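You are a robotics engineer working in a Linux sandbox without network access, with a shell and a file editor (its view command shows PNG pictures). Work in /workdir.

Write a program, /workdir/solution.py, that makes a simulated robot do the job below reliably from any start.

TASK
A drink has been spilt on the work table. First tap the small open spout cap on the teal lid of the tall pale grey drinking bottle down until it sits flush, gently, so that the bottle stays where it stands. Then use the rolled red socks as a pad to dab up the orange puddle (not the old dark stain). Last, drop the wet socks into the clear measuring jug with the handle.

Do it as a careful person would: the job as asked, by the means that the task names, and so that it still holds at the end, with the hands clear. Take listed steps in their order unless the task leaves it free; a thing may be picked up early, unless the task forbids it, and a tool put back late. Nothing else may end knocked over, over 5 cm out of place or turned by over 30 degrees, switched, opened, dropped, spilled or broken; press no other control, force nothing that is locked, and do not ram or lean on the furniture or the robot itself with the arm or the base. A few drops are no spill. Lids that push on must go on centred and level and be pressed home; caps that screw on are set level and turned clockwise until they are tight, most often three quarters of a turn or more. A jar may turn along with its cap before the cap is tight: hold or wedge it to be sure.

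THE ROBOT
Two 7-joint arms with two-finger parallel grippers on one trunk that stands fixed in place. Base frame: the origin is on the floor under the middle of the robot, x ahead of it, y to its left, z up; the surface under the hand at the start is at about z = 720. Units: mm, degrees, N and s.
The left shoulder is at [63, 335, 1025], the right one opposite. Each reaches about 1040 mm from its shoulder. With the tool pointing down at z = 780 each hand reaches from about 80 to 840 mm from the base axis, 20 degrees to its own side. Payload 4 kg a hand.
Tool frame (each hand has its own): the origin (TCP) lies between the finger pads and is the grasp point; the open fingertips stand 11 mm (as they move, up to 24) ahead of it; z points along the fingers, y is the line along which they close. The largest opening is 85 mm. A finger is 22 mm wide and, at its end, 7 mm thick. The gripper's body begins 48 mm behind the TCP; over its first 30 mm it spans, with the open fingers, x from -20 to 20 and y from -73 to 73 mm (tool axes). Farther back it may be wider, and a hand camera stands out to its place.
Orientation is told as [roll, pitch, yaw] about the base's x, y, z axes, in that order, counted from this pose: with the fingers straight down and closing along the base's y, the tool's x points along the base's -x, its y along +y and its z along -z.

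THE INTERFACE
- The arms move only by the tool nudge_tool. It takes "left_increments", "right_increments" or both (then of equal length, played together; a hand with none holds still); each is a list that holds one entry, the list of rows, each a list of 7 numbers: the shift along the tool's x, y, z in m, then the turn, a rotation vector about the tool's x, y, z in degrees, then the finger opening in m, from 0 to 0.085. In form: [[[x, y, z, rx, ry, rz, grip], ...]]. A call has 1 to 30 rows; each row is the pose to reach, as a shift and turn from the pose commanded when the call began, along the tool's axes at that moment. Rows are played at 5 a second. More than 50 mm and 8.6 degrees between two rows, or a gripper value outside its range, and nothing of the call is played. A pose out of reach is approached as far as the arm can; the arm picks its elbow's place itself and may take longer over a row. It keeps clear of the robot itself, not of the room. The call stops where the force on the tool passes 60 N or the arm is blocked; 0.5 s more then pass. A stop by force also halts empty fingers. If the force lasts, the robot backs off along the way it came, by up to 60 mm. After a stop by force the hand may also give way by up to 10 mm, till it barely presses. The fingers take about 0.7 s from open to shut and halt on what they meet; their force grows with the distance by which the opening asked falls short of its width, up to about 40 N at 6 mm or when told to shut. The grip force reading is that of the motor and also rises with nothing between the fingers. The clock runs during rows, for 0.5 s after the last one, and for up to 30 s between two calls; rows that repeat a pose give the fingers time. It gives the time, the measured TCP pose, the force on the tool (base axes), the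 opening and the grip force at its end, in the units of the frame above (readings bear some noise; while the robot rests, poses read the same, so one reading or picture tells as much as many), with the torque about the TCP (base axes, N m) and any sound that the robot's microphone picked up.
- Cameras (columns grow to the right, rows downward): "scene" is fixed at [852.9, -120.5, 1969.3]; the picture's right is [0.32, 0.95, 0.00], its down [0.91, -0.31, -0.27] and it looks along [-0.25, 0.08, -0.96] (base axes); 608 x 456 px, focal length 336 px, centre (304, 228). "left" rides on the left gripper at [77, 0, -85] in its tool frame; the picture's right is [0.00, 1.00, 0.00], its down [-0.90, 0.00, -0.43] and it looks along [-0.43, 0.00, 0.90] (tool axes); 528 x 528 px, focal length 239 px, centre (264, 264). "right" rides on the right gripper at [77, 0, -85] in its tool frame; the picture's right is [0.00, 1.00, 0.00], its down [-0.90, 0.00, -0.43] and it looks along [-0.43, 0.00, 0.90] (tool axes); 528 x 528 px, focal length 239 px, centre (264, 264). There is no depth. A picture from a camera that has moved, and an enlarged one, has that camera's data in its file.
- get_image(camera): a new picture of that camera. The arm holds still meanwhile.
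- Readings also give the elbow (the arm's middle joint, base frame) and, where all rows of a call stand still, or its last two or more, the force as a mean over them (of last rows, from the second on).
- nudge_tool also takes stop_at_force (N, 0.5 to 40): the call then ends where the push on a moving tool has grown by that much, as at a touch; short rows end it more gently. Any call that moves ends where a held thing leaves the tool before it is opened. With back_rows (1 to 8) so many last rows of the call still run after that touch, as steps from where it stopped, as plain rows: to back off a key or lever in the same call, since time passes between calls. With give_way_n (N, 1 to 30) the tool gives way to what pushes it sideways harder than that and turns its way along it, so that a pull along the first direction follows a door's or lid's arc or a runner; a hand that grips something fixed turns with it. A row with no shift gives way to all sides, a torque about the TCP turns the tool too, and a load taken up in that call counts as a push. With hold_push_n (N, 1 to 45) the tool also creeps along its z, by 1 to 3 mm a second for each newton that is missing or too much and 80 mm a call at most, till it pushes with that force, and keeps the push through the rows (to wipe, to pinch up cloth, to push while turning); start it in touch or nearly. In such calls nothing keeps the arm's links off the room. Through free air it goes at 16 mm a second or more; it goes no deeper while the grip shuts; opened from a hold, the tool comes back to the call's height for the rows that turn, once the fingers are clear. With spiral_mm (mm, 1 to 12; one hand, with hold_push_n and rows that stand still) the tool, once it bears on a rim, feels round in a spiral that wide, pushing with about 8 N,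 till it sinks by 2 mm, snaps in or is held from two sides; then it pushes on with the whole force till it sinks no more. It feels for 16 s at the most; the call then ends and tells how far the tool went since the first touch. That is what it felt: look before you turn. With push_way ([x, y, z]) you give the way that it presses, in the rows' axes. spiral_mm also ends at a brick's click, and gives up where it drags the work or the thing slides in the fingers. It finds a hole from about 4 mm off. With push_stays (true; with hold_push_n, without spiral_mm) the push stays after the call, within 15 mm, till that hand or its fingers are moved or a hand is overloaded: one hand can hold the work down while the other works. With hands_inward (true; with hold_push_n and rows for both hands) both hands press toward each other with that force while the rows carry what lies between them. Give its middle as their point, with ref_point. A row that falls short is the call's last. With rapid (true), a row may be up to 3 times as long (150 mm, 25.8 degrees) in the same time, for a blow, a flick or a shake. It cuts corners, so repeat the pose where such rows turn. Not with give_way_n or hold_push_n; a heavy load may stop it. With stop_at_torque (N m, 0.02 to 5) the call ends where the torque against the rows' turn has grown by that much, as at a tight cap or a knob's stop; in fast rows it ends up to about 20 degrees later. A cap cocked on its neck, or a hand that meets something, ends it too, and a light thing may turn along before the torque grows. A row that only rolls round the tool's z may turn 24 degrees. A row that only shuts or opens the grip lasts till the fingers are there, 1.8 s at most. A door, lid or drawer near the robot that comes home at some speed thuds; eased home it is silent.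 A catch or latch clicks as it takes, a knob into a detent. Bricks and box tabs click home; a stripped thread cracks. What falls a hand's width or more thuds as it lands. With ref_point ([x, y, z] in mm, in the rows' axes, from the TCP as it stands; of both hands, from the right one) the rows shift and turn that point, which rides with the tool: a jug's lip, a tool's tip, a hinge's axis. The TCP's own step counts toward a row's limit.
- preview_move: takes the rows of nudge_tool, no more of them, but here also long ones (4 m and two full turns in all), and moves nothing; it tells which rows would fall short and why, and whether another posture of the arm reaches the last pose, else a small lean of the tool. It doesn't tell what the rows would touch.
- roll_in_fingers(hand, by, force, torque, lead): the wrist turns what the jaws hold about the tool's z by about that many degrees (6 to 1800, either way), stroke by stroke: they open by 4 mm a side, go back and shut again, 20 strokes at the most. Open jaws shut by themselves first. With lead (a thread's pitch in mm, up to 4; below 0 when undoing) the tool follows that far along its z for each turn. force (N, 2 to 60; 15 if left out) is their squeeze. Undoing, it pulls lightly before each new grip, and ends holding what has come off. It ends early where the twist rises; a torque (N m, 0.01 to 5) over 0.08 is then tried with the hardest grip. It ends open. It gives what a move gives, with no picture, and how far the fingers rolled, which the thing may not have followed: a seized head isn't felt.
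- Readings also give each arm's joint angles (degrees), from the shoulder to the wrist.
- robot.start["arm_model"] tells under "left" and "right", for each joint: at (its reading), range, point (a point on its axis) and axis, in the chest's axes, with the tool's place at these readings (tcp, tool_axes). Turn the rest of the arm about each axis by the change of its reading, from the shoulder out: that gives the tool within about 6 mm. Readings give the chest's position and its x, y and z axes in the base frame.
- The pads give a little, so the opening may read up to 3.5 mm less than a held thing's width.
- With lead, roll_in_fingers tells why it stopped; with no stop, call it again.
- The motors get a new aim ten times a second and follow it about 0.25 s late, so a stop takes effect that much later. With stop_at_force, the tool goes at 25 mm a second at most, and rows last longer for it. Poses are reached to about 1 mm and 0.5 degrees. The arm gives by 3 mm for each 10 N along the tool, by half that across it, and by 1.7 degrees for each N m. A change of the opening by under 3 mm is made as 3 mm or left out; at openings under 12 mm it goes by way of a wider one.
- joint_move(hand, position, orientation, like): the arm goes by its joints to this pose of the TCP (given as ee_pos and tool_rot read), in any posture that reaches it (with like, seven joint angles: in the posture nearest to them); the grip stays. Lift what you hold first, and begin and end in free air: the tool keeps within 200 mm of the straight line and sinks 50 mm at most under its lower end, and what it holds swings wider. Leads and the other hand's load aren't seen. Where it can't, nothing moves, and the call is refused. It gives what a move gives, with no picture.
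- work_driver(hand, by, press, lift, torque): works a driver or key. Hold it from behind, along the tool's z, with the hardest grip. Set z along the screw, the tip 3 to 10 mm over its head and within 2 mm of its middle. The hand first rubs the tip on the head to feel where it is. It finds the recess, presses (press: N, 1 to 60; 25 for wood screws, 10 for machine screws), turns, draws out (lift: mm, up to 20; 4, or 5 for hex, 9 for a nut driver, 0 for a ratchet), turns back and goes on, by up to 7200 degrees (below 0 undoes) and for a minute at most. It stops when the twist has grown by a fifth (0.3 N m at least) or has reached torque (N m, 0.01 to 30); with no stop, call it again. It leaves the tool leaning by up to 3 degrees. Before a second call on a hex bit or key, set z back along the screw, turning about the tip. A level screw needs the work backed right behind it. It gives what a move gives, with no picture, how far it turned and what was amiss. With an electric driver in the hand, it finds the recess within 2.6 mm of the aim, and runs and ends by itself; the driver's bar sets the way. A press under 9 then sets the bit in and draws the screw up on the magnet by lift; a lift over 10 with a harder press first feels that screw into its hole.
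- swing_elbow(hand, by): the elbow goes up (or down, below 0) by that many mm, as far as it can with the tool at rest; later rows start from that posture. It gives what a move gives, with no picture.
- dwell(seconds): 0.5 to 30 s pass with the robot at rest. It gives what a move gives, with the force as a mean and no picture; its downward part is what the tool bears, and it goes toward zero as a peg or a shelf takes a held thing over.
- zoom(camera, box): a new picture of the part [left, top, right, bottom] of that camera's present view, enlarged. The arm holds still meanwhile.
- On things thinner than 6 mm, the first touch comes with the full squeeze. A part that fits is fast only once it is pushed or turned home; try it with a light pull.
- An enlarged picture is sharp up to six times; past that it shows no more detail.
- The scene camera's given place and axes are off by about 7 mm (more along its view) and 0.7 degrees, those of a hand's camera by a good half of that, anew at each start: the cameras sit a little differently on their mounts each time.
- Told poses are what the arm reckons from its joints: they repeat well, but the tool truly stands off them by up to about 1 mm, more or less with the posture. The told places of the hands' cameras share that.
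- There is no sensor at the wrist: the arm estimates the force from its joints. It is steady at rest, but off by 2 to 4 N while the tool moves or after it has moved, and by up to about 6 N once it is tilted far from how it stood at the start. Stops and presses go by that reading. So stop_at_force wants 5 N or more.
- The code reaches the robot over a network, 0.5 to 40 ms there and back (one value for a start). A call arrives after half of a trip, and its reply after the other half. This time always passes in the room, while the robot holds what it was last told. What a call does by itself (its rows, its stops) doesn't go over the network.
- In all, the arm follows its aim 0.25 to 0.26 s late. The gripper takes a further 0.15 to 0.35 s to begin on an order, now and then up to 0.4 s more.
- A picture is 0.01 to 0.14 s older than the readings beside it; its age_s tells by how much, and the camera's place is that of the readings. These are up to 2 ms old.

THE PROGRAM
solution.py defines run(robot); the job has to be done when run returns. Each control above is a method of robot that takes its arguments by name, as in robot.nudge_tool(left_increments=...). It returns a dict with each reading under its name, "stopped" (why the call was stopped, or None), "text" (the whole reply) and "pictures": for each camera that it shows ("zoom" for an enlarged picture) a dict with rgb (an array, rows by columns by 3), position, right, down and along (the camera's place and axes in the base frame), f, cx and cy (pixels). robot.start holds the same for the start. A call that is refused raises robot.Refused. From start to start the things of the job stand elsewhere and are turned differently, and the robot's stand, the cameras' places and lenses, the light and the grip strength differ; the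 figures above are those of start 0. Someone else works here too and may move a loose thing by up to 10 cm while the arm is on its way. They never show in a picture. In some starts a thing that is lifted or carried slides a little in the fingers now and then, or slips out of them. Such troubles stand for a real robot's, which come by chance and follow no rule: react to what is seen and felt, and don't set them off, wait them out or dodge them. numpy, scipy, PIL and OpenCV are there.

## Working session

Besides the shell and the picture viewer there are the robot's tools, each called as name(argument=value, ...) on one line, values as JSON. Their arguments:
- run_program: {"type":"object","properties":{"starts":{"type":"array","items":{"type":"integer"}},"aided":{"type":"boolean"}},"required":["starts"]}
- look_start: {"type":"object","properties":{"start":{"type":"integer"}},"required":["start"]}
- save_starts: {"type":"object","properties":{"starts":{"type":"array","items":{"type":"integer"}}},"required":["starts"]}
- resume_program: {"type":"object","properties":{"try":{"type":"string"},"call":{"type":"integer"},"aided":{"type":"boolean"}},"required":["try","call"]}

Start 0 reads:
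clock: 0.0
left_ee_pos: [360.7, 106.3, 1177.2]
left_tool_rot: [0.0, -0.1, -0.1]
left_force: [0.0, 0.0, 0.0]
left_wrist_torque: [0.0, 0.0, 0.0]
left_width: 85.1
left_finger_force: 0.0
left_joint angles: [32.0, 8.9, -5.6, 72.8, 0.9, 98.3, 142.7]
left_elbow: [116.9, 301.0, 1441.0]
right_ee_pos: [422.9, -180.4, 1155.7]
right_tool_rot: [0.0, 0.0, 0.0]
right_force: [0.0, 0.0, 0.0]
right_wrist_torque: [0.0, 0.0, 0.0]
right_width: 85.1
right_finger_force: 0.0
right_joint angles: [-0.2, 13.0, -30.2, 73.3, 6.5, 95.3, 151.3]
right_elbow: [152.0, -337.1, 1435.1]
chest position: [0.2, 0.0, 1024.9]
chest axes: [[1.0, -0.0002, 0.0], [0.0002, 1.0, 0.0], [0.0, 0.0, 1.0]]
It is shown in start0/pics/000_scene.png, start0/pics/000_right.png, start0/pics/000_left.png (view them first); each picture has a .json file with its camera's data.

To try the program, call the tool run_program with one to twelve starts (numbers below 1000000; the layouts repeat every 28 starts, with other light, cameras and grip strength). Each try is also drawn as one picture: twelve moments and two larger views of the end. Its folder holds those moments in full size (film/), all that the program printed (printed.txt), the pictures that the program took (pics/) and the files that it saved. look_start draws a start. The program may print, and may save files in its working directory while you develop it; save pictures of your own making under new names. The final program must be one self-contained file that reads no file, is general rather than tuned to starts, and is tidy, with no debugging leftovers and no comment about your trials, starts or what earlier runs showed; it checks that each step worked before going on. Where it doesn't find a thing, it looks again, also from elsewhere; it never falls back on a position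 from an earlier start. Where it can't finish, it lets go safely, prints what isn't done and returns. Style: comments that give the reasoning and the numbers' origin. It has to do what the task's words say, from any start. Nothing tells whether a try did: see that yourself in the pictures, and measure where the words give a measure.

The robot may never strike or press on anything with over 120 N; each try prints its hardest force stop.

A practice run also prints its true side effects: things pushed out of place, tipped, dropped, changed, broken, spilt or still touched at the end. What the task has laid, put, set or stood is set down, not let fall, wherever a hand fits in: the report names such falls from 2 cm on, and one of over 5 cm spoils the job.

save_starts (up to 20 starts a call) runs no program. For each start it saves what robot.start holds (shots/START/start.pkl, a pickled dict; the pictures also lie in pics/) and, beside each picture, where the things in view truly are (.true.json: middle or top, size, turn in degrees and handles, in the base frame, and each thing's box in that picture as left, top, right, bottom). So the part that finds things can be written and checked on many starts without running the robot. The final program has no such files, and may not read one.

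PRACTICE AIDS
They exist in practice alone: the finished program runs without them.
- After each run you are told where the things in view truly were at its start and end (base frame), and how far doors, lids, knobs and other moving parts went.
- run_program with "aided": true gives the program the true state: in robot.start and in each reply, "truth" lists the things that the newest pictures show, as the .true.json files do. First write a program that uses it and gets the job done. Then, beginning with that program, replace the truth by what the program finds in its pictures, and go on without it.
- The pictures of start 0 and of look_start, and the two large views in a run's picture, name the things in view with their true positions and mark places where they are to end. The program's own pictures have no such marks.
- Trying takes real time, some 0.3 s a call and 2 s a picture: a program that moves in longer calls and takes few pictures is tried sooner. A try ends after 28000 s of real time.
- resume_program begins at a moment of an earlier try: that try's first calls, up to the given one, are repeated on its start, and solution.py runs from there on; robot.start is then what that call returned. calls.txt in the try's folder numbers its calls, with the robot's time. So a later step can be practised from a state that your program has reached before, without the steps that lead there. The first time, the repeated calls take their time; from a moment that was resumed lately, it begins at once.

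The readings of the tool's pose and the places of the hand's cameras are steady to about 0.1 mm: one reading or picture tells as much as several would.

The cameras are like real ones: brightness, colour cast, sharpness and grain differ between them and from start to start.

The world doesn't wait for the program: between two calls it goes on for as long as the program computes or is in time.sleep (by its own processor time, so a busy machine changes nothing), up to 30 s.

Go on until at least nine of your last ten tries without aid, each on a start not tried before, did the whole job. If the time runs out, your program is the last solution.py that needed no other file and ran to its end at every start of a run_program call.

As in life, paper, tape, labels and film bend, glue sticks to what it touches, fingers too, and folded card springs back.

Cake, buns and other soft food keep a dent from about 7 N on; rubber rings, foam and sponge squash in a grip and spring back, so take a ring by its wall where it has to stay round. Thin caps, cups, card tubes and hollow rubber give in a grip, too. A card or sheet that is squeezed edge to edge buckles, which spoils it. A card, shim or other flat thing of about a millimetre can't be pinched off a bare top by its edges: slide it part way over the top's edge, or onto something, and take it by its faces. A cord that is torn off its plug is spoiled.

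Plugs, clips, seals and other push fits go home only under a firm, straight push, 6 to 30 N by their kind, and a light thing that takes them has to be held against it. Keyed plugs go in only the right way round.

```bash
cd /workdir; ls -laR . | head -50; cat start0/pics/*.json; nproc; free -g; python3 -c "import cv2, scipy, numpy; print(cv2.__version__, scipy.__version__, numpy.__version__)"; pip list 2>/dev/null
```

```text
.:
total 16
drwxr-xr-x  4 agent agent 4096 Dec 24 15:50 .
drwxr-xr-x 22 root  root  4096 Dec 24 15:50 ..
drwxr-xr-x  2 agent agent 4096 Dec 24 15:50 pics
drwxr-xr-x  3 agent agent 4096 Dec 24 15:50 start0

./pics:
total 8
drwxr-xr-x 2 agent agent 4096 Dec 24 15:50 .
drwxr-xr-x 4 agent agent 4096 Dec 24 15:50 ..

./start0:
total 12
drwxr-xr-x 3 agent agent 4096 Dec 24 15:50 .
drwxr-xr-x 4 agent agent 4096 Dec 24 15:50 ..
drwxr-xr-x 2 agent agent 4096 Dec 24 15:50 pics

./start0/pics:
total 1264
drwxr-xr-x 2 agent agent   4096 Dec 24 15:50 .
drwxr-xr-x 3 agent agent   4096 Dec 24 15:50 ..
-rw-r--r-- 1 agent agent    190 Jan  1  1970 000_left.json
-rw-r--r-- 1 agent agent 381932 Jan  1  1970 000_left.png
-rw-r--r-- 1 agent agent    194 Jan  1  1970 000_right.json
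-rw-r--r-- 1 agent agent 414413 Jan  1  1970 000_right.png
-rw-r--r-- 1 agent agent    196 Jan  1  1970 000_scene.json
-rw-r--r-- 1 agent agent 468873 Jan  1  1970 000_scene.png
{"position": [283.9, 105.0, 1262.0], "right": [0.0023, 1.0, 0.0], "down": [0.9021, -0.0021, 0.4314], "along": [0.4314, -0.001, -0.9022], "f": 238.9, "cx": 264.0, "cy": 264.0, "age_s": 0.133}{"position": [345.8, -180.2, 1240.3], "right": [0.0008, 1.0, 0.0006], "down": [0.9027, -0.0009, 0.4302], "along": [0.4302, 0.0002, -0.9027], "f": 238.9, "cx": 264.0, "cy": 264.0, "age_s": 0.123}{"position": [852.9, -120.5, 1969.3], "right": [0.3169, 0.9485, 0.0], "down": [0.9144, -0.3055, -0.2656], "along": [-0.2519, 0.0842, -0.9641], "f": 336.1, "cx": 304.0, "cy": 228.0, "age_s": 0.115}2
               total        used        free      shared  buff/cache   available
Mem:               3           0           3           0           0           3
Swap:              0           0           0
4.12.0 1.16.1 2.3.5
```

View /workdir/start0/pics/000_scene.png

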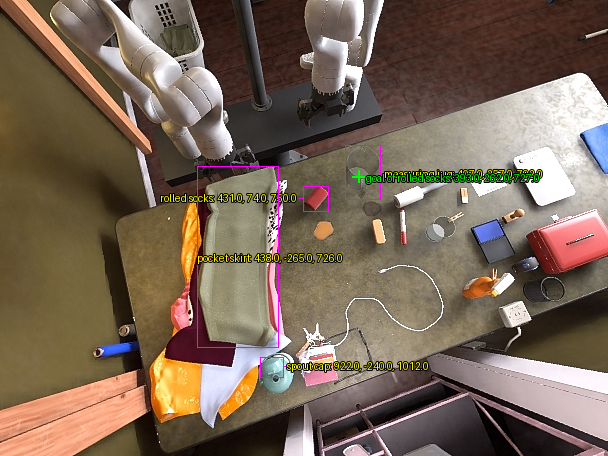

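View /workdir/start0/pics/000_right.png

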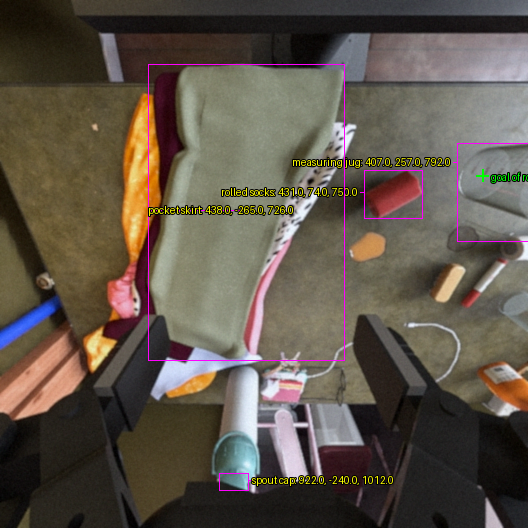

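View /workdir/start0/pics/000_left.png

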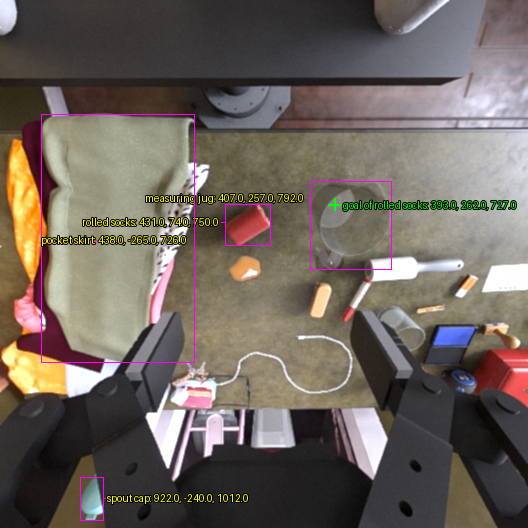

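save_starts(starts=[0,1,2,3,4,5,6,7,8,9,10,11,12,13,14,15,16,17,18,19])

```text
shots/0: start.pkl, pics/000_scene.true.json, pics/000_right.true.json, pics/000_left.true.json
shots/1: start.pkl, pics/000_scene.true.json, pics/000_right.true.json, pics/000_left.true.json
shots/2: start.pkl, pics/000_scene.true.json, pics/000_right.true.json, pics/000_left.true.json
shots/3: start.pkl, pics/000_scene.true.json, pics/000_right.true.json, pics/000_left.true.json
shots/4: start.pkl, pics/000_scene.true.json, pics/000_right.true.json, pics/000_left.true.json
shots/5: start.pkl, pics/000_scene.true.json, pics/000_right.true.json, pics/000_left.true.json
shots/6: start.pkl, pics/000_scene.true.json, pics/000_right.true.json, pics/000_left.true.json
shots/7: start.pkl, pics/000_scene.true.json, pics/000_right.true.json, pics/000_left.true.json
shots/8: start.pkl, pics/000_scene.true.json, pics/000_right.true.json, pics/000_left.true.json
shots/9: start.pkl, pics/000_scene.true.json, pics/000_right.true.json, pics/000_left.true.json
shots/10: start.pkl, pics/000_scene.true.json, pics/000_right.true.json, pics/000_left.true.json
shots/11: start.pkl, pics/000_scene.true.json, pics/000_right.true.json, pics/000_left.true.json
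shots/12: start.pkl, pics/000_scene.true.json, pics/000_right.true.json, pics/000_left.true.json
shots/13: start.pkl, pics/000_scene.true.json, pics/000_right.true.json, pics/000_left.true.json
shots/14: start.pkl, pics/000_scene.true.json, pics/000_right.true.json, pics/000_left.true.json
shots/15: start.pkl, pics/000_scene.true.json, pics/000_right.true.json, pics/000_left.true.json
shots/16: start.pkl, pics/000_scene.true.json, pics/000_right.true.json, pics/000_left.true.json
shots/17: start.pkl, pics/000_scene.true.json, pics/000_right.true.json, pics/000_left.true.json
shots/18: start.pkl, pics/000_scene.true.json, pics/000_right.true.json, pics/000_left.true.json
shots/19: start.pkl, pics/000_scene.true.json, pics/000_right.true.json, pics/000_left.true.json
```

save_starts(starts=[20,21,22,23,24,25,26,27])

```text
shots/20: start.pkl, pics/000_scene.true.json, pics/000_right.true.json, pics/000_left.true.json
shots/21: start.pkl, pics/000_scene.true.json, pics/000_right.true.json, pics/000_left.true.json
shots/22: start.pkl, pics/000_scene.true.json, pics/000_right.true.json, pics/000_left.true.json
shots/23: start.pkl, pics/000_scene.true.json, pics/000_right.true.json, pics/000_left.true.json
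shots/24: start.pkl, pics/000_scene.true.json, pics/000_right.true.json, pics/000_left.true.json
shots/25: start.pkl, pics/000_scene.true.json, pics/000_right.true.json, pics/000_left.true.json
shots/26: start.pkl, pics/000_scene.true.json, pics/000_right.true.json, pics/000_left.true.json
shots/27: start.pkl, pics/000_scene.true.json, pics/000_right.true.json, pics/000_left.true.json
```

```bash
cd /workdir; ls shots/0/pics; cat shots/0/pics/*.true.json; python3 -c "
import pickle
d=pickle.load(open('shots/0/start.pkl','rb'))
for k,v in d.items():
    if k=='pictures':
        for c,p in v.items(): print(c,{a:(b.shape if a=='rgb' else b) for a,b in p.items()})
    else: print(k,repr(v))
"
```

```text
000_left.json
000_left.png
000_left.true.json
000_right.json
000_right.png
000_right.true.json
000_scene.json
000_scene.png
000_scene.true.json
{"time_s": 0.0, "things": [{"name": "spout cap", "centre": [922.0, -240.0, 1012.0], "handles": [[937.0, -240.0, 1045.0]], "moves": "turns", "axis": [0.0, -1.0, 0.0], "pivot": [929.0, -240.0, 979.0], "now": 80.0, "shut_open": [0.0, 130.0], "box": [80, 477, 103, 520]}, {"name": "rolled socks", "centre": [431.0, 74.0, 750.0], "size": [85.0, 70.0, 59.0], "yaw": -58.0, "tilt": 0, "foot_top_z": [720.0, 779.0], "box": [225, 204, 270, 245]}, {"name": "measuring jug", "centre": [407.0, 257.0, 792.0], "size": [173.0, 120.0, 145.0], "yaw": -18.0, "tilt": 0, "foot_top_z": [720.0, 865.0], "handles": [[483.0, 233.0, 800.0]], "box": [310, 181, 391, 269]}, {"name": "pocket skirt", "centre": [438.0, -265.0, 726.0], "corners": [[880.0, -278.0, 731.0], [222.0, -41.0, 689.0], [216.0, -310.0, 700.0], [799.0, -452.0, 730.0]], "top_z": 755.0, "own_corners": [[226.0, -40.0, 690.0], [231.0, -293.0, 658.0], [799.0, -452.0, 730.0], [842.0, -233.0, 741.0]],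 "lies_open": 1.0, "box": [41, 114, 194, 362]}]}{"time_s": 0.0, "things": [{"name": "spout cap", "centre": [922.0, -240.0, 1012.0], "handles": [[937.0, -240.0, 1045.0]], "moves": "turns", "axis": [0.0, -1.0, 0.0], "pivot": [929.0, -240.0, 979.0], "now": 80.0, "shut_open": [0.0, 130.0], "box": [219, 473, 248, 490]}, {"name": "rolled socks", "centre": [431.0, 74.0, 750.0], "size": [85.0, 70.0, 59.0], "yaw": -58.0, "tilt": 0, "foot_top_z": [720.0, 779.0], "box": [364, 170, 422, 218]}, {"name": "measuring jug", "centre": [407.0, 257.0, 792.0], "size": [173.0, 120.0, 145.0], "yaw": -18.0, "tilt": 0, "foot_top_z": [720.0, 865.0], "handles": [[483.0, 233.0, 800.0]], "box": [457, 143, 528, 241]}, {"name": "pocket skirt", "centre": [438.0, -265.0, 726.0], "corners": [[880.0, -278.0, 731.0], [222.0, -41.0, 689.0], [216.0, -310.0, 700.0], [799.0, -452.0, 730.0]], "top_z": 755.0, "own_corners": [[226.0, -40.0, 690.0], [231.0, -293.0, 658.0], [799.0, -452.0, 730.0], [842.0, -233.0, 741.0]], "lies_open": 1.0, "box": [148, 64, 344, 360]}]}{"time_s": 0.0, "things": [{"name": "spout cap", "centre": [922.0, -240.0, 1012.0], "handles": [[937.0, -240.0, 1045.0]], "moves": "turns", "axis": [0.0, -1.0, 0.0], "pivot": [929.0, -240.0, 979.0], "now": 80.0, "shut_open": [0.0, 130.0], "box": [260, 357, 283, 377]}, {"name": "rolled socks", "centre": [431.0, 74.0, 750.0], "size": [85.0, 70.0, 59.0], "yaw": -58.0, "tilt": 0, "foot_top_z": [720.0, 779.0], "box": [303, 186, 328, 211]}, {"name": "measuring jug", "centre": [407.0, 257.0, 792.0], "size": [173.0, 120.0, 145.0], "yaw": -18.0, "tilt": 0, "foot_top_z": [720.0, 865.0], "handles": [[483.0, 233.0, 800.0]], "box": [345, 145, 380, 199]}, {"name": "pocket skirt", "centre": [438.0, -265.0, 726.0], "corners": [[880.0, -278.0, 731.0], [222.0, -41.0, 689.0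], [216.0, -310.0, 700.0], [799.0, -452.0, 730.0]], "top_z": 755.0, "own_corners": [[226.0, -40.0, 690.0], [231.0, -293.0, 658.0], [799.0, -452.0, 730.0], [842.0, -233.0, 741.0]], "lies_open": 1.0, "box": [197, 166, 278, 347]}]}stopped None
text 'clock: 0.0\nleft_ee_pos: [360.7, 106.3, 1177.2]\nleft_tool_rot: [0.0, -0.1, -0.1]\nleft_force: [0.0, 0.0, 0.0]\nleft_wrist_torque: [0.0, 0.0, 0.0]\nleft_width: 85.1\nleft_finger_force: 0.0\nleft_joint angles: [32.0, 8.9, -5.6, 72.8, 0.9, 98.3, 142.7]\nleft_elbow: [116.9, 301.0, 1441.0]\nright_ee_pos: [422.9, -180.4, 1155.7]\nright_tool_rot: [0.0, 0.0, 0.0]\nright_force: [0.0, 0.0, 0.0]\nright_wrist_torque: [0.0, 0.0, 0.0]\nright_width: 85.1\nright_finger_force: 0.0\nright_joint angles: [-0.2, 13.0, -30.2, 73.3, 6.5, 95.3, 151.3]\nright_elbow: [152.0, -337.1, 1435.1]\nchest position: [0.2, 0.0, 1024.9]\nchest axes: [[1.0, -0.0002, 0.0], [0.0002, 1.0, 0.0], [0.0, 0.0, 1.0]]'
clock 0.0
left_ee_pos [360.7, 106.3, 1177.2]
left_tool_rot [0.0, -0.1, -0.1]
left_force [0.0, 0.0, 0.0]
left_wrist_torque [0.0, 0.0, 0.0]
left_width 85.1
left_finger_force 0.0
left_joint angles [32.0, 8.9, -5.6, 72.8, 0.9, 98.3, 142.7]
left_elbow [116.9, 301.0, 1441.0]
right_ee_pos [422.9, -180.4, 1155.7]
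right_tool_rot [0.0, 0.0, 0.0]
right_force [0.0, 0.0, 0.0]
right_wrist_torque [0.0, 0.0, 0.0]
right_width 85.1
right_finger_force 0.0
right_joint angles [-0.2, 13.0, -30.2, 73.3, 6.5, 95.3, 151.3]
right_elbow [152.0, -337.1, 1435.1]
chest position [0.2, 0.0, 1024.9]
chest axes [[1.0, -0.0002, 0.0], [0.0002, 1.0, 0.0], [0.0, 0.0, 1.0]]
scene {'position': array([ 852.9, -120.5, 1969.3]), 'right': array([0.3169, 0.9485, 0.    ]), 'down': array([ 0.9144, -0.3055, -0.2656]), 'along': array([-0.2519,  0.0842, -0.9641]), 'f': 336.1, 'cx': 304.0, 'cy': 228.0, 'age_s': 0.115, 'rgb': (456, 608, 3)}
right {'position': array([ 345.8, -180.2, 1240.3]), 'right': array([8.e-04, 1.e+00, 6.e-04]), 'down': array([ 9.027e-01, -9.000e-04,  4.302e-01]), 'along': array([ 4.302e-01,  2.000e-04, -9.027e-01]), 'f': 238.9, 'cx': 264.0, 'cy': 264.0, 'age_s': 0.123, 'rgb': (528, 528, 3)}
left {'position': array([ 283.9,  105. , 1262. ]), 'right': array([0.0023, 1.    , 0.    ]), 'down': array([ 0.9021, -0.0021,  0.4314]), 'along': array([ 0.4314, -0.001 , -0.9022]), 'f': 238.9, 'cx': 264.0, 'cy': 264.0, 'age_s': 0.133, 'rgb': (528, 528, 3)}
arm_model {'left': {'at': [31.99, 8.85, -5.58, 72.8, 0.87, 98.32, 142.74], 'range': [[-175.0, 175.0], [-126.0, 126.0], [-175.0, 175.0], [2.0, 145.0], [-175.0, 175.0], [-117.0, 117.0], [-175.0, 175.0]], 'point': [[60.0, 330.0, -128.4], [62.8, 334.6, 0.0], [93.7, 322.8, 207.9], [117.3, 300.6, 415.8], [277.3, 170.4, 446.3], [360.4, 106.6, 461.8], [360.5, 106.4, 294.3]], 'axis': [[0.0, 0.0, -1.0], [0.5298, 0.8481, 0.0], [0.1306, -0.0815, 0.9881], [0.6087, 0.7933, -0.015], [0.7862, -0.6005, 0.1459], [0.607, 0.7947, 0.0001], [0.001, -0.0007, -1.0]], 'slides': [False, False, False, False, False, False, False], 'tcp': [360.6, 106.3, 152.3], 'tool_axes': [[-1.0, 0.002, -0.001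], [0.002, 1.0, -0.0007], [0.001, -0.0007, -1.0]]}, 'right': {'at': [-0.19, 13.04, -30.15, 73.34, 6.54, 95.31, 151.26], 'range': [[-175.0, 175.0], [-126.0, 126.0], [-175.0, 175.0], [2.0, 145.0], [-175.0, 175.0], [-117.0, 117.0], [-175.0, 175.0]], 'point': [[60.0, -330.0, -128.4], [60.0, -335.4, 0.0], [107.4, -341.9, 205.0], [151.8, -336.5, 410.6], [330.7, -231.3, 430.6], [423.1, -180.5, 440.4], [423.0, -180.4, 272.9]], 'axis': [[0.0, 0.0, 1.0], [0.0033, 1.0, 0.0], [-0.2256, 0.0007, -0.9742], [-0.4865, 0.8663, 0.1133], [-0.8733, -0.4784, -0.0923], [-0.4804, 0.877, 0.0], [0.0003, 0.0002, 1.0]], 'slides': [False, False, False, False, False, False, False], 'tcp': [423.0, -180.4, 130.9], 'tool_axes': [[-1.0, 0.0005, 0.0003], [0.0005, 1.0, -0.0002], [-0.0003, -0.0002, -1.0]]}}
```

```bash
cd /workdir; cat > tab.py <<'E'
import json,pickle,numpy as np,sys
from PIL import Image
for s in range(28):
    th={}
    for c in ['left','right','scene']:
        for t in json.load(open(f'shots/{s}/pics/000_{c}.true.json'))['things']:
            th.setdefault(t['name'],t); th[t['name']].setdefault('seen',[]).append(c[0])
    d=pickle.load(open(f'shots/{s}/start.pkl','rb'))
    print('==',s,list(th), d['left_ee_pos'],d['right_ee_pos'],d['pictures']['scene']['position'],d['pictures']['scene']['f'],d['pictures']['left']['f'],d['chest position'])
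    for n in ['spout cap','rolled socks','measuring jug']:
        t=th.get(n)
        if t: print('   ',{k:v for k,v in t.items() if k not in('box','moves','name','shut_open')})
E
python3 tab.py
python3 -c "
from PIL import Image
for k in range(0,28,6):
    im=Image.new('RGB',(608*3,456*2))
    for i in range(6):
        if k+i<28: im.paste(Image.open(f'shots/{k+i}/pics/000_scene.png'),(608*(i%3),456*(i//3)))
    im.save(f'pics/sc{k}.png')
"
```

```text
== 0 ['spout cap', 'rolled socks', 'measuring jug', 'pocket skirt'] [360.7, 106.3, 1177.2] [422.9, -180.4, 1155.7] [ 852.9 -120.5 1969.3] 336.1 238.9 [0.2, 0.0, 1024.9]
    {'centre': [922.0, -240.0, 1012.0], 'handles': [[937.0, -240.0, 1045.0]], 'axis': [0.0, -1.0, 0.0], 'pivot': [929.0, -240.0, 979.0], 'now': 80.0, 'seen': ['l', 'r', 's']}
    {'centre': [431.0, 74.0, 750.0], 'size': [85.0, 70.0, 59.0], 'yaw': -58.0, 'tilt': 0, 'foot_top_z': [720.0, 779.0], 'seen': ['l', 'r', 's']}
    {'centre': [407.0, 257.0, 792.0], 'size': [173.0, 120.0, 145.0], 'yaw': -18.0, 'tilt': 0, 'foot_top_z': [720.0, 865.0], 'handles': [[483.0, 233.0, 800.0]], 'seen': ['l', 'r', 's']}
== 1 ['spout cap', 'rolled socks', 'measuring jug', 'pocket skirt', 'spotted skirt'] [357.8, 115.2, 1194.1] [406.0, -216.5, 1155.9] [ 574.3  360.5 1992.3] 466.3 238.9 [-0.2, 0.2, 1025.0]
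    {'centre': [872.0, -190.0, 1012.0], 'handles': [[887.0, -190.0, 1045.0]], 'axis': [0.0, -1.0, 0.0], 'pivot': [879.0, -190.0, 979.0], 'now': 80.0, 'seen': ['l', 'r', 's']}
    {'centre': [273.0, 135.0, 750.0], 'size': [85.0, 70.0, 59.0], 'yaw': -44.0, 'tilt': 0, 'foot_top_z': [720.0, 779.0], 'seen': ['l', 'r', 's']}
    {'centre': [347.0, 291.0, 792.0], 'size': [173.0, 120.0, 145.0], 'yaw': 173.0, 'tilt': 0, 'foot_top_z': [720.0, 865.0], 'handles': [[267.0, 301.0, 800.0]], 'seen': ['l', 'r', 's']}
== 2 ['spout cap', 'rolled socks', 'measuring jug', 'pocket skirt', 'spotted skirt'] [344.9, 149.8, 1181.9] [410.1, -208.1, 1155.6] [ 672.  -218.8 1964.2] 435.1 238.9 [-0.0, 0.2, 1024.8]
    {'centre': [872.0, -190.0, 1012.0], 'handles': [[887.0, -190.0, 1045.0]], 'axis': [0.0, -1.0, 0.0], 'pivot': [879.0, -190.0, 979.0], 'now': 80.0, 'seen': ['l', 'r', 's']}
    {'centre': [354.0, 127.0, 750.0], 'size': [85.0, 70.0, 59.0], 'yaw': 6.0, 'tilt': 0, 'foot_top_z': [720.0, 779.0], 'seen': ['l', 'r', 's']}
    {'centre': [353.0, 368.0, 792.0], 'size': [173.0, 120.0, 145.0], 'yaw': 110.0, 'tilt': 0, 'foot_top_z': [720.0, 865.0], 'handles': [[326.0, 443.0, 800.0]], 'seen': ['l', 'r', 's']}
== 3 ['spout cap', 'rolled socks', 'measuring jug'] [398.7, 229.4, 1179.0] [329.5, -553.1, 1155.4] [ 773.5  242.8 2072.6] 432.6 238.9 [-0.1, 0.1, 1024.8]
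    {'centre': [872.0, -190.0, 1012.0], 'handles': [[887.0, -190.0, 1045.0]], 'axis': [0.0, -1.0, 0.0], 'pivot': [879.0, -190.0, 979.0], 'now': 80.0, 'seen': ['l', 'r', 's']}
    {'centre': [370.0, 217.0, 750.0], 'size': [85.0, 70.0, 59.0], 'yaw': -31.0, 'tilt': 0, 'foot_top_z': [720.0, 779.0], 'seen': ['l', 'r', 's']}
    {'centre': [325.0, 512.0, 792.0], 'size': [173.0, 120.0, 145.0], 'yaw': 106.0, 'tilt': 0, 'foot_top_z': [720.0, 865.0], 'handles': [[303.0, 589.0, 800.0]], 'seen': ['l', 'r', 's']}
== 4 ['spout cap', 'rolled socks', 'measuring jug', 'pocket skirt', 'spotted skirt'] [328.3, 183.0, 1226.0] [354.5, -126.1, 1155.9] [ 829.4  -30.7 1971.9] 365.2 238.9 [0.1, 0.0, 1024.7]
    {'centre': [872.0, -140.0, 1012.0], 'handles': [[887.0, -140.0, 1045.0]], 'axis': [0.0, -1.0, 0.0], 'pivot': [879.0, -140.0, 979.0], 'now': 80.0, 'seen': ['l', 'r', 's']}
    {'centre': [273.0, 147.0, 750.0], 'size': [85.0, 70.0, 59.0], 'yaw': 61.0, 'tilt': 0, 'foot_top_z': [720.0, 779.0], 'seen': ['l', 'r', 's']}
    {'centre': [323.0, 395.0, 792.0], 'size': [173.0, 120.0, 145.0], 'yaw': -2.0, 'tilt': 0, 'foot_top_z': [720.0, 865.0], 'handles': [[403.0, 392.0, 800.0]], 'seen': ['l', 'r', 's']}
== 5 ['spout cap', 'rolled socks', 'measuring jug'] [409.6, 208.9, 1155.6] [331.1, -550.3, 1154.9] [ 198.9 -162.5 2033.5] 423.4 238.9 [-0.1, -0.0, 1024.7]
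    {'centre': [872.0, -140.0, 1012.0], 'handles': [[887.0, -140.0, 1045.0]], 'axis': [0.0, -1.0, 0.0], 'pivot': [879.0, -140.0, 979.0], 'now': 80.0, 'seen': ['l', 'r', 's']}
    {'centre': [307.0, 162.0, 750.0], 'size': [85.0, 70.0, 59.0], 'yaw': -63.0, 'tilt': 0, 'foot_top_z': [720.0, 779.0], 'seen': ['l', 'r', 's']}
    {'centre': [269.0, 361.0, 792.0], 'size': [173.0, 120.0, 145.0], 'yaw': -105.0, 'tilt': 0, 'foot_top_z': [720.0, 865.0], 'handles': [[249.0, 283.0, 800.0]], 'seen': ['l', 'r', 's']}
== 6 ['spout cap', 'rolled socks', 'measuring jug', 'pocket skirt'] [338.4, 163.7, 1185.5] [358.6, -113.5, 1155.8] [ 878.2  138.2 2021.7] 468.2 238.9 [0.1, -0.1, 1024.8]
    {'centre': [872.0, -190.0, 1012.0], 'handles': [[887.0, -190.0, 1045.0]], 'axis': [0.0, -1.0, 0.0], 'pivot': [879.0, -190.0, 979.0], 'now': 80.0, 'seen': ['l', 'r', 's']}
    {'centre': [319.0, 88.0, 750.0], 'size': [85.0, 70.0, 59.0], 'yaw': 166.0, 'tilt': 0, 'foot_top_z': [720.0, 779.0], 'seen': ['l', 'r', 's']}
    {'centre': [280.0, 486.0, 792.0], 'size': [173.0, 120.0, 145.0], 'yaw': -73.0, 'tilt': 0, 'foot_top_z': [720.0, 865.0], 'handles': [[304.0, 409.0, 800.0]], 'seen': ['l', 'r', 's']}
== 7 ['spout cap', 'rolled socks', 'measuring jug'] [358.8, 112.8, 1180.4] [356.5, -121.6, 1188.5] [ 665.3  180.3 2046.5] 421.1 238.9 [-0.1, 0.1, 1024.7]
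    {'centre': [922.0, -190.0, 1012.0], 'handles': [[937.0, -190.0, 1045.0]], 'axis': [0.0, -1.0, 0.0], 'pivot': [929.0, -190.0, 979.0], 'now': 80.0, 'seen': ['l', 'r', 's']}
    {'centre': [323.0, 123.0, 750.0], 'size': [85.0, 70.0, 59.0], 'yaw': 30.0, 'tilt': 0, 'foot_top_z': [720.0, 779.0], 'seen': ['l', 'r', 's']}
    {'centre': [357.0, 324.0, 792.0], 'size': [173.0, 120.0, 145.0], 'yaw': 144.0, 'tilt': 0, 'foot_top_z': [720.0, 865.0], 'handles': [[292.0, 371.0, 800.0]], 'seen': ['l', 'r', 's']}
== 8 ['spout cap', 'rolled socks', 'measuring jug'] [357.2, 117.9, 1155.4] [354.3, -126.3, 1155.7] [ 707.7  302.1 2011.8] 473.0 238.9 [-0.1, -0.2, 1024.7]
    {'centre': [922.0, -190.0, 1012.0], 'handles': [[937.0, -190.0, 1045.0]], 'axis': [0.0, -1.0, 0.0], 'pivot': [929.0, -190.0, 979.0], 'now': 80.0, 'seen': ['l', 'r', 's']}
    {'centre': [349.0, 182.0, 750.0], 'size': [85.0, 70.0, 59.0], 'yaw': 150.0, 'tilt': 0, 'foot_top_z': [720.0, 779.0], 'seen': ['l', 'r', 's']}
    {'centre': [344.0, 334.0, 792.0], 'size': [173.0, 120.0, 145.0], 'yaw': -163.0, 'tilt': 0, 'foot_top_z': [720.0, 865.0], 'handles': [[267.0, 310.0, 800.0]], 'seen': ['l', 'r', 's']}
== 9 ['spout cap', 'rolled socks', 'measuring jug', 'pocket skirt', 'spotted skirt'] [379.4, 259.7, 1186.0] [356.6, -121.0, 1156.3] [ 476.4  441.7 2039.6] 421.7 238.9 [0.0, -0.1, 1024.7]
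    {'centre': [872.0, -140.0, 1012.0], 'handles': [[887.0, -140.0, 1045.0]], 'axis': [0.0, -1.0, 0.0], 'pivot': [879.0, -140.0, 979.0], 'now': 80.0, 'seen': ['l', 'r', 's']}
    {'centre': [451.0, 314.0, 750.0], 'size': [85.0, 70.0, 59.0], 'yaw': 11.0, 'tilt': 0, 'foot_top_z': [720.0, 779.0], 'seen': ['l', 'r', 's']}
    {'centre': [302.0, 507.0, 792.0], 'size': [173.0, 120.0, 145.0], 'yaw': 100.0, 'tilt': 0, 'foot_top_z': [720.0, 865.0], 'handles': [[288.0, 587.0, 800.0]], 'seen': ['l', 'r', 's']}
== 10 ['spout cap', 'rolled socks', 'measuring jug'] [419.7, 187.1, 1155.1] [356.1, -119.2, 1155.7] [ 681.2  354.3 2050.4] 470.4 238.9 [0.1, -0.1, 1024.8]
    {'centre': [922.0, -190.0, 1012.0], 'handles': [[937.0, -190.0, 1045.0]], 'axis': [0.0, -1.0, 0.0], 'pivot': [929.0, -190.0, 979.0], 'now': 80.0, 'seen': ['l', 'r', 's']}
    {'centre': [422.0, 168.0, 750.0], 'size': [85.0, 70.0, 59.0], 'yaw': 17.0, 'tilt': 0, 'foot_top_z': [720.0, 779.0], 'seen': ['l', 'r', 's']}
    {'centre': [355.0, 452.0, 792.0], 'size': [173.0, 120.0, 145.0], 'yaw': 46.0, 'tilt': 0, 'foot_top_z': [720.0, 865.0], 'handles': [[412.0, 510.0, 800.0]], 'seen': ['l', 'r', 's']}
== 11 ['spout cap', 'rolled socks', 'measuring jug', 'pocket skirt', 'spotted skirt'] [349.0, 140.4, 1178.2] [419.8, -188.2, 1156.2] [ 676.3  216.8 2045.7] 402.1 238.9 [0.1, 0.0, 1024.8]
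    {'centre': [872.0, -190.0, 1012.0], 'handles': [[887.0, -190.0, 1045.0]], 'axis': [0.0, -1.0, 0.0], 'pivot': [879.0, -190.0, 979.0], 'now': 80.0, 'seen': ['l', 'r', 's']}
    {'centre': [363.0, 174.0, 750.0], 'size': [85.0, 70.0, 59.0], 'yaw': -72.0, 'tilt': 0, 'foot_top_z': [720.0, 779.0], 'seen': ['l', 'r', 's']}
    {'centre': [343.0, 461.0, 792.0], 'size': [173.0, 120.0, 145.0], 'yaw': -6.0, 'tilt': 0, 'foot_top_z': [720.0, 865.0], 'handles': [[423.0, 453.0, 800.0]], 'seen': ['l', 'r', 's']}
== 12 ['spout cap', 'rolled socks', 'measuring jug'] [346.0, 148.1, 1203.9] [355.8, -119.5, 1181.6] [ 770.3  103.9 2006.5] 514.3 238.9 [0.0, -0.2, 1024.9]
    {'centre': [872.0, -190.0, 1012.0], 'handles': [[887.0, -190.0, 1045.0]], 'axis': [0.0, -1.0, 0.0], 'pivot': [879.0, -190.0, 979.0], 'now': 80.0, 'seen': ['l', 'r', 's']}
    {'centre': [279.0, 187.0, 750.0], 'size': [85.0, 70.0, 59.0], 'yaw': -18.0, 'tilt': 0, 'foot_top_z': [720.0, 779.0], 'seen': ['l', 'r', 's']}
    {'centre': [326.0, 323.0, 792.0], 'size': [173.0, 120.0, 145.0], 'yaw': 170.0, 'tilt': 0, 'foot_top_z': [720.0, 865.0], 'handles': [[246.0, 337.0, 800.0]], 'seen': ['l', 'r', 's']}
== 13 ['spout cap', 'rolled socks', 'measuring jug', 'pocket skirt', 'spotted skirt'] [412.9, 201.2, 1155.0] [420.2, -187.1, 1156.1] [ 873.4  184.2 1988.2] 491.3 238.9 [-0.2, 0.2, 1024.8]
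    {'centre': [872.0, -190.0, 1012.0], 'handles': [[887.0, -190.0, 1045.0]], 'axis': [0.0, -1.0, 0.0], 'pivot': [879.0, -190.0, 979.0], 'now': 80.0, 'seen': ['l', 'r', 's']}
    {'centre': [290.0, 102.0, 750.0], 'size': [85.0, 70.0, 59.0], 'yaw': -75.0, 'tilt': 0, 'foot_top_z': [720.0, 779.0], 'seen': ['l', 'r', 's']}
    {'centre': [335.0, 373.0, 792.0], 'size': [173.0, 120.0, 145.0], 'yaw': -78.0, 'tilt': 0, 'foot_top_z': [720.0, 865.0], 'handles': [[351.0, 294.0, 800.0]], 'seen': ['l', 'r', 's']}
== 14 ['spout cap', 'rolled socks', 'measuring jug', 'pocket skirt', 'spotted skirt', 'maroon skirt'] [341.3, 158.1, 1188.5] [417.6, -192.3, 1155.9] [ 588.9 -237.2 1939.4] 475.1 238.9 [-0.1, 0.1, 1024.7]
    {'centre': [872.0, -140.0, 1012.0], 'handles': [[887.0, -140.0, 1045.0]], 'axis': [0.0, -1.0, 0.0], 'pivot': [879.0, -140.0, 979.0], 'now': 80.0, 'seen': ['l', 'r', 's']}
    {'centre': [347.0, 174.0, 750.0], 'size': [85.0, 70.0, 59.0], 'yaw': -118.0, 'tilt': 0, 'foot_top_z': [720.0, 779.0], 'seen': ['l', 'r', 's']}
    {'centre': [370.0, 340.0, 792.0], 'size': [173.0, 120.0, 145.0], 'yaw': 36.0, 'tilt': 0, 'foot_top_z': [720.0, 865.0], 'handles': [[435.0, 387.0, 800.0]], 'seen': ['l', 'r', 's']}
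== 15 ['spout cap', 'rolled socks', 'measuring jug'] [335.1, 170.0, 1188.4] [338.0, -542.4, 1156.2] [ 726.6  -29.4 2101.5] 356.8 238.9 [0.1, -0.1, 1024.9]
    {'centre': [872.0, -190.0, 1012.0], 'handles': [[887.0, -190.0, 1045.0]], 'axis': [0.0, -1.0, 0.0], 'pivot': [879.0, -190.0, 979.0], 'now': 80.0, 'seen': ['l', 'r', 's']}
    {'centre': [451.0, 323.0, 750.0], 'size': [85.0, 70.0, 59.0], 'yaw': -95.0, 'tilt': 0, 'foot_top_z': [720.0, 779.0], 'seen': ['l', 'r', 's']}
    {'centre': [294.0, 550.0, 792.0], 'size': [173.0, 120.0, 145.0], 'yaw': -1.0, 'tilt': 0, 'foot_top_z': [720.0, 865.0], 'handles': [[374.0, 549.0, 800.0]], 'seen': ['l', 'r', 's']}
== 16 ['spout cap', 'rolled socks', 'measuring jug', 'pocket skirt'] [418.1, 190.6, 1155.8] [357.2, -118.3, 1155.6] [ 708.1  389.3 2004.9] 415.0 238.9 [0.2, -0.0, 1024.8]
    {'centre': [872.0, -190.0, 1012.0], 'handles': [[887.0, -190.0, 1045.0]], 'axis': [0.0, -1.0, 0.0], 'pivot': [879.0, -190.0, 979.0], 'now': 80.0, 'seen': ['l', 'r', 's']}
    {'centre': [395.0, 259.0, 750.0], 'size': [85.0, 70.0, 59.0], 'yaw': -118.0, 'tilt': 0, 'foot_top_z': [720.0, 779.0], 'seen': ['l', 'r', 's']}
    {'centre': [362.0, 433.0, 792.0], 'size': [173.0, 120.0, 145.0], 'yaw': -78.0, 'tilt': 0, 'foot_top_z': [720.0, 865.0], 'handles': [[380.0, 354.0, 800.0]], 'seen': ['l', 'r', 's']}
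== 17 ['spout cap', 'rolled socks', 'measuring jug', 'pocket skirt', 'spotted skirt'] [354.0, 127.1, 1155.6] [422.4, -180.7, 1155.3] [ 683.9  168.6 2043.5] 482.2 238.9 [0.1, 0.0, 1024.9]
    {'centre': [872.0, -190.0, 1012.0], 'handles': [[887.0, -190.0, 1045.0]], 'axis': [0.0, -1.0, 0.0], 'pivot': [879.0, -190.0, 979.0], 'now': 80.0, 'seen': ['l', 'r', 's']}
    {'centre': [289.0, 157.0, 750.0], 'size': [85.0, 70.0, 59.0], 'yaw': 32.0, 'tilt': 0, 'foot_top_z': [720.0, 779.0], 'seen': ['l', 'r', 's']}
    {'centre': [330.0, 389.0, 792.0], 'size': [173.0, 120.0, 145.0], 'yaw': 33.0, 'tilt': 0, 'foot_top_z': [720.0, 865.0], 'handles': [[398.0, 433.0, 800.0]], 'seen': ['l', 'r', 's']}
== 18 ['spout cap', 'rolled socks', 'measuring jug', 'pocket skirt', 'spotted skirt'] [344.3, 151.5, 1220.9] [413.1, -201.8, 1155.6] [ 703.5   96.5 2027.5] 496.5 238.9 [0.0, 0.0, 1024.8]
    {'centre': [872.0, -190.0, 1012.0], 'handles': [[887.0, -190.0, 1045.0]], 'axis': [0.0, -1.0, 0.0], 'pivot': [879.0, -190.0, 979.0], 'now': 80.0, 'seen': ['l', 'r', 's']}
    {'centre': [229.0, 133.0, 750.0], 'size': [85.0, 70.0, 59.0], 'yaw': -89.0, 'tilt': 0, 'foot_top_z': [720.0, 779.0], 'seen': ['l', 'r', 's']}
    {'centre': [295.0, 285.0, 792.0], 'size': [173.0, 120.0, 145.0], 'yaw': 176.0, 'tilt': 0, 'foot_top_z': [720.0, 865.0], 'handles': [[215.0, 290.0, 800.0]], 'seen': ['l', 'r', 's']}
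== 19 ['spout cap', 'rolled socks', 'measuring jug', 'pocket skirt', 'spotted skirt'] [341.7, 157.5, 1204.8] [425.6, -173.7, 1155.8] [ 594.   284.  2096.9] 390.2 238.9 [-0.0, -0.1, 1024.6]
    {'centre': [872.0, -190.0, 1012.0], 'handles': [[887.0, -190.0, 1045.0]], 'axis': [0.0, -1.0, 0.0], 'pivot': [879.0, -190.0, 979.0], 'now': 80.0, 'seen': ['l', 'r', 's']}
    {'centre': [448.0, 210.0, 750.0], 'size': [85.0, 70.0, 59.0], 'yaw': -4.0, 'tilt': 0, 'foot_top_z': [720.0, 779.0], 'seen': ['l', 'r', 's']}
    {'centre': [297.0, 551.0, 792.0], 'size': [173.0, 120.0, 145.0], 'yaw': -20.0, 'tilt': 0, 'foot_top_z': [720.0, 865.0], 'handles': [[372.0, 523.0, 800.0]], 'seen': ['l', 'r', 's']}
== 20 ['spout cap', 'rolled socks', 'measuring jug', 'pocket skirt', 'spotted skirt'] [328.4, 183.9, 1187.3] [355.4, -122.8, 1155.4] [ 667.7  -39.7 2022.3] 305.6 238.9 [0.1, -0.1, 1024.9]
    {'centre': [872.0, -140.0, 1012.0], 'handles': [[887.0, -140.0, 1045.0]], 'axis': [0.0, -1.0, 0.0], 'pivot': [879.0, -140.0, 979.0], 'now': 80.0, 'seen': ['l', 'r', 's']}
    {'centre': [228.0, 147.0, 750.0], 'size': [85.0, 70.0, 59.0], 'yaw': 93.0, 'tilt': 0, 'foot_top_z': [720.0, 779.0], 'seen': ['l', 'r', 's']}
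    {'centre': [276.0, 338.0, 792.0], 'size': [173.0, 120.0, 145.0], 'yaw': 15.0, 'tilt': 0, 'foot_top_z': [720.0, 865.0], 'handles': [[354.0, 358.0, 800.0]], 'seen': ['l', 'r', 's']}
== 21 ['spout cap', 'rolled socks', 'measuring jug'] [389.7, 244.5, 1185.4] [342.6, -536.9, 1156.0] [ 849.9 -149.1 2044. ] 342.8 238.9 [0.0, -0.0, 1024.9]
    {'centre': [872.0, -140.0, 1012.0], 'handles': [[887.0, -140.0, 1045.0]], 'axis': [0.0, -1.0, 0.0], 'pivot': [879.0, -140.0, 979.0], 'now': 80.0, 'seen': ['l', 'r', 's']}
    {'centre': [361.0, 222.0, 750.0], 'size': [85.0, 70.0, 59.0], 'yaw': 46.0, 'tilt': 0, 'foot_top_z': [720.0, 779.0], 'seen': ['l', 'r', 's']}
    {'centre': [307.0, 509.0, 792.0], 'size': [173.0, 120.0, 145.0], 'yaw': -101.0, 'tilt': 0, 'foot_top_z': [720.0, 865.0], 'handles': [[291.0, 430.0, 800.0]], 'seen': ['l', 'r', 's']}
== 22 ['spout cap', 'rolled socks', 'measuring jug'] [391.2, 240.9, 1155.6] [343.8, -534.9, 1197.8] [ 580.7   83.8 2132.4] 318.7 238.9 [-0.0, 0.1, 1024.9]
    {'centre': [872.0, -140.0, 1012.0], 'handles': [[887.0, -140.0, 1045.0]], 'axis': [0.0, -1.0, 0.0], 'pivot': [879.0, -140.0, 979.0], 'now': 80.0, 'seen': ['l', 'r', 's']}
    {'centre': [247.0, 208.0, 750.0], 'size': [85.0, 70.0, 59.0], 'yaw': 156.0, 'tilt': 0, 'foot_top_z': [720.0, 779.0], 'seen': ['l', 'r', 's']}
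    {'centre': [277.0, 537.0, 792.0], 'size': [173.0, 120.0, 145.0], 'yaw': -154.0, 'tilt': 0, 'foot_top_z': [720.0, 865.0], 'handles': [[205.0, 501.0, 800.0]], 'seen': ['l', 'r', 's']}
== 23 ['spout cap', 'rolled socks', 'measuring jug'] [355.9, 121.8, 1155.7] [341.7, -157.7, 1218.1] [ 640.5  364.5 2047.2] 447.3 238.9 [0.1, -0.0, 1024.9]
    {'centre': [922.0, -190.0, 1012.0], 'handles': [[937.0, -190.0, 1045.0]], 'axis': [0.0, -1.0, 0.0], 'pivot': [929.0, -190.0, 979.0], 'now': 80.0, 'seen': ['l', 'r', 's']}
    {'centre': [298.0, 177.0, 750.0], 'size': [85.0, 70.0, 59.0], 'yaw': -43.0, 'tilt': 0, 'foot_top_z': [720.0, 779.0], 'seen': ['l', 'r', 's']}
    {'centre': [387.0, 394.0, 792.0], 'size': [173.0, 120.0, 145.0], 'yaw': -101.0, 'tilt': 0, 'foot_top_z': [720.0, 865.0], 'handles': [[371.0, 315.0, 800.0]], 'seen': ['l', 'r', 's']}
== 24 ['spout cap', 'rolled socks', 'measuring jug'] [353.2, 129.3, 1155.8] [354.5, -126.2, 1155.6] [ 748.1  202.3 2082.2] 419.1 238.9 [0.1, -0.1, 1024.7]
    {'centre': [922.0, -190.0, 1012.0], 'handles': [[937.0, -190.0, 1045.0]], 'axis': [0.0, -1.0, 0.0], 'pivot': [929.0, -190.0, 979.0], 'now': 80.0, 'seen': ['l', 'r', 's']}
    {'centre': [434.0, 98.0, 750.0], 'size': [85.0, 70.0, 59.0], 'yaw': -74.0, 'tilt': 0, 'foot_top_z': [720.0, 779.0], 'seen': ['l', 'r', 's']}
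    {'centre': [369.0, 556.0, 792.0], 'size': [173.0, 120.0, 145.0], 'yaw': -13.0, 'tilt': 0, 'foot_top_z': [720.0, 865.0], 'handles': [[448.0, 537.0, 800.0]], 'seen': ['l', 'r', 's']}
== 25 ['spout cap', 'rolled socks', 'measuring jug', 'pocket skirt'] [411.2, 205.5, 1155.8] [358.9, -114.5, 1155.5] [ 815.6  432.2 1987. ] 471.7 238.9 [0.3, 0.0, 1024.7]
    {'centre': [872.0, -190.0, 1012.0], 'handles': [[887.0, -190.0, 1045.0]], 'axis': [0.0, -1.0, 0.0], 'pivot': [879.0, -190.0, 979.0], 'now': 80.0, 'seen': ['l', 'r', 's']}
    {'centre': [389.0, 152.0, 750.0], 'size': [85.0, 70.0, 59.0], 'yaw': -63.0, 'tilt': 0, 'foot_top_z': [720.0, 779.0], 'seen': ['l', 'r', 's']}
    {'centre': [292.0, 431.0, 792.0], 'size': [173.0, 120.0, 145.0], 'yaw': 134.0, 'tilt': 0, 'foot_top_z': [720.0, 865.0], 'handles': [[236.0, 489.0, 800.0]], 'seen': ['l', 'r', 's']}
== 26 ['spout cap', 'rolled socks', 'measuring jug', 'pocket skirt', 'spotted skirt'] [412.9, 201.8, 1155.2] [357.3, -119.1, 1155.5] [ 708.9   58.2 2040.4] 353.7 238.9 [-0.2, 0.0, 1024.8]
    {'centre': [872.0, -140.0, 1012.0], 'handles': [[887.0, -140.0, 1045.0]], 'axis': [0.0, -1.0, 0.0], 'pivot': [879.0, -140.0, 979.0], 'now': 80.0, 'seen': ['l', 'r', 's']}
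    {'centre': [296.0, 150.0, 750.0], 'size': [85.0, 70.0, 59.0], 'yaw': 108.0, 'tilt': 0, 'foot_top_z': [720.0, 779.0], 'seen': ['l', 'r', 's']}
    {'centre': [320.0, 502.0, 792.0], 'size': [173.0, 120.0, 145.0], 'yaw': -77.0, 'tilt': 0, 'foot_top_z': [720.0, 865.0], 'handles': [[339.0, 423.0, 800.0]], 'seen': ['l', 'r', 's']}
== 27 ['spout cap', 'rolled socks', 'measuring jug', 'pocket skirt', 'spotted skirt'] [327.0, 186.2, 1233.8] [361.1, -104.4, 1155.8] [ 739.6  360.1 2004.2] 474.4 238.9 [0.0, -0.0, 1024.8]
    {'centre': [872.0, -140.0, 1012.0], 'handles': [[887.0, -140.0, 1045.0]], 'axis': [0.0, -1.0, 0.0], 'pivot': [879.0, -140.0, 979.0], 'now': 80.0, 'seen': ['l', 'r', 's']}
    {'centre': [296.0, 235.0, 750.0], 'size': [85.0, 70.0, 59.0], 'yaw': -159.0, 'tilt': 0, 'foot_top_z': [720.0, 779.0], 'seen': ['l', 'r', 's']}
    {'centre': [330.0, 458.0, 792.0], 'size': [173.0, 120.0, 145.0], 'yaw': 4.0, 'tilt': 0, 'foot_top_z': [720.0, 865.0], 'handles': [[410.0, 464.0, 800.0]], 'seen': ['l', 'r', 's']}
```

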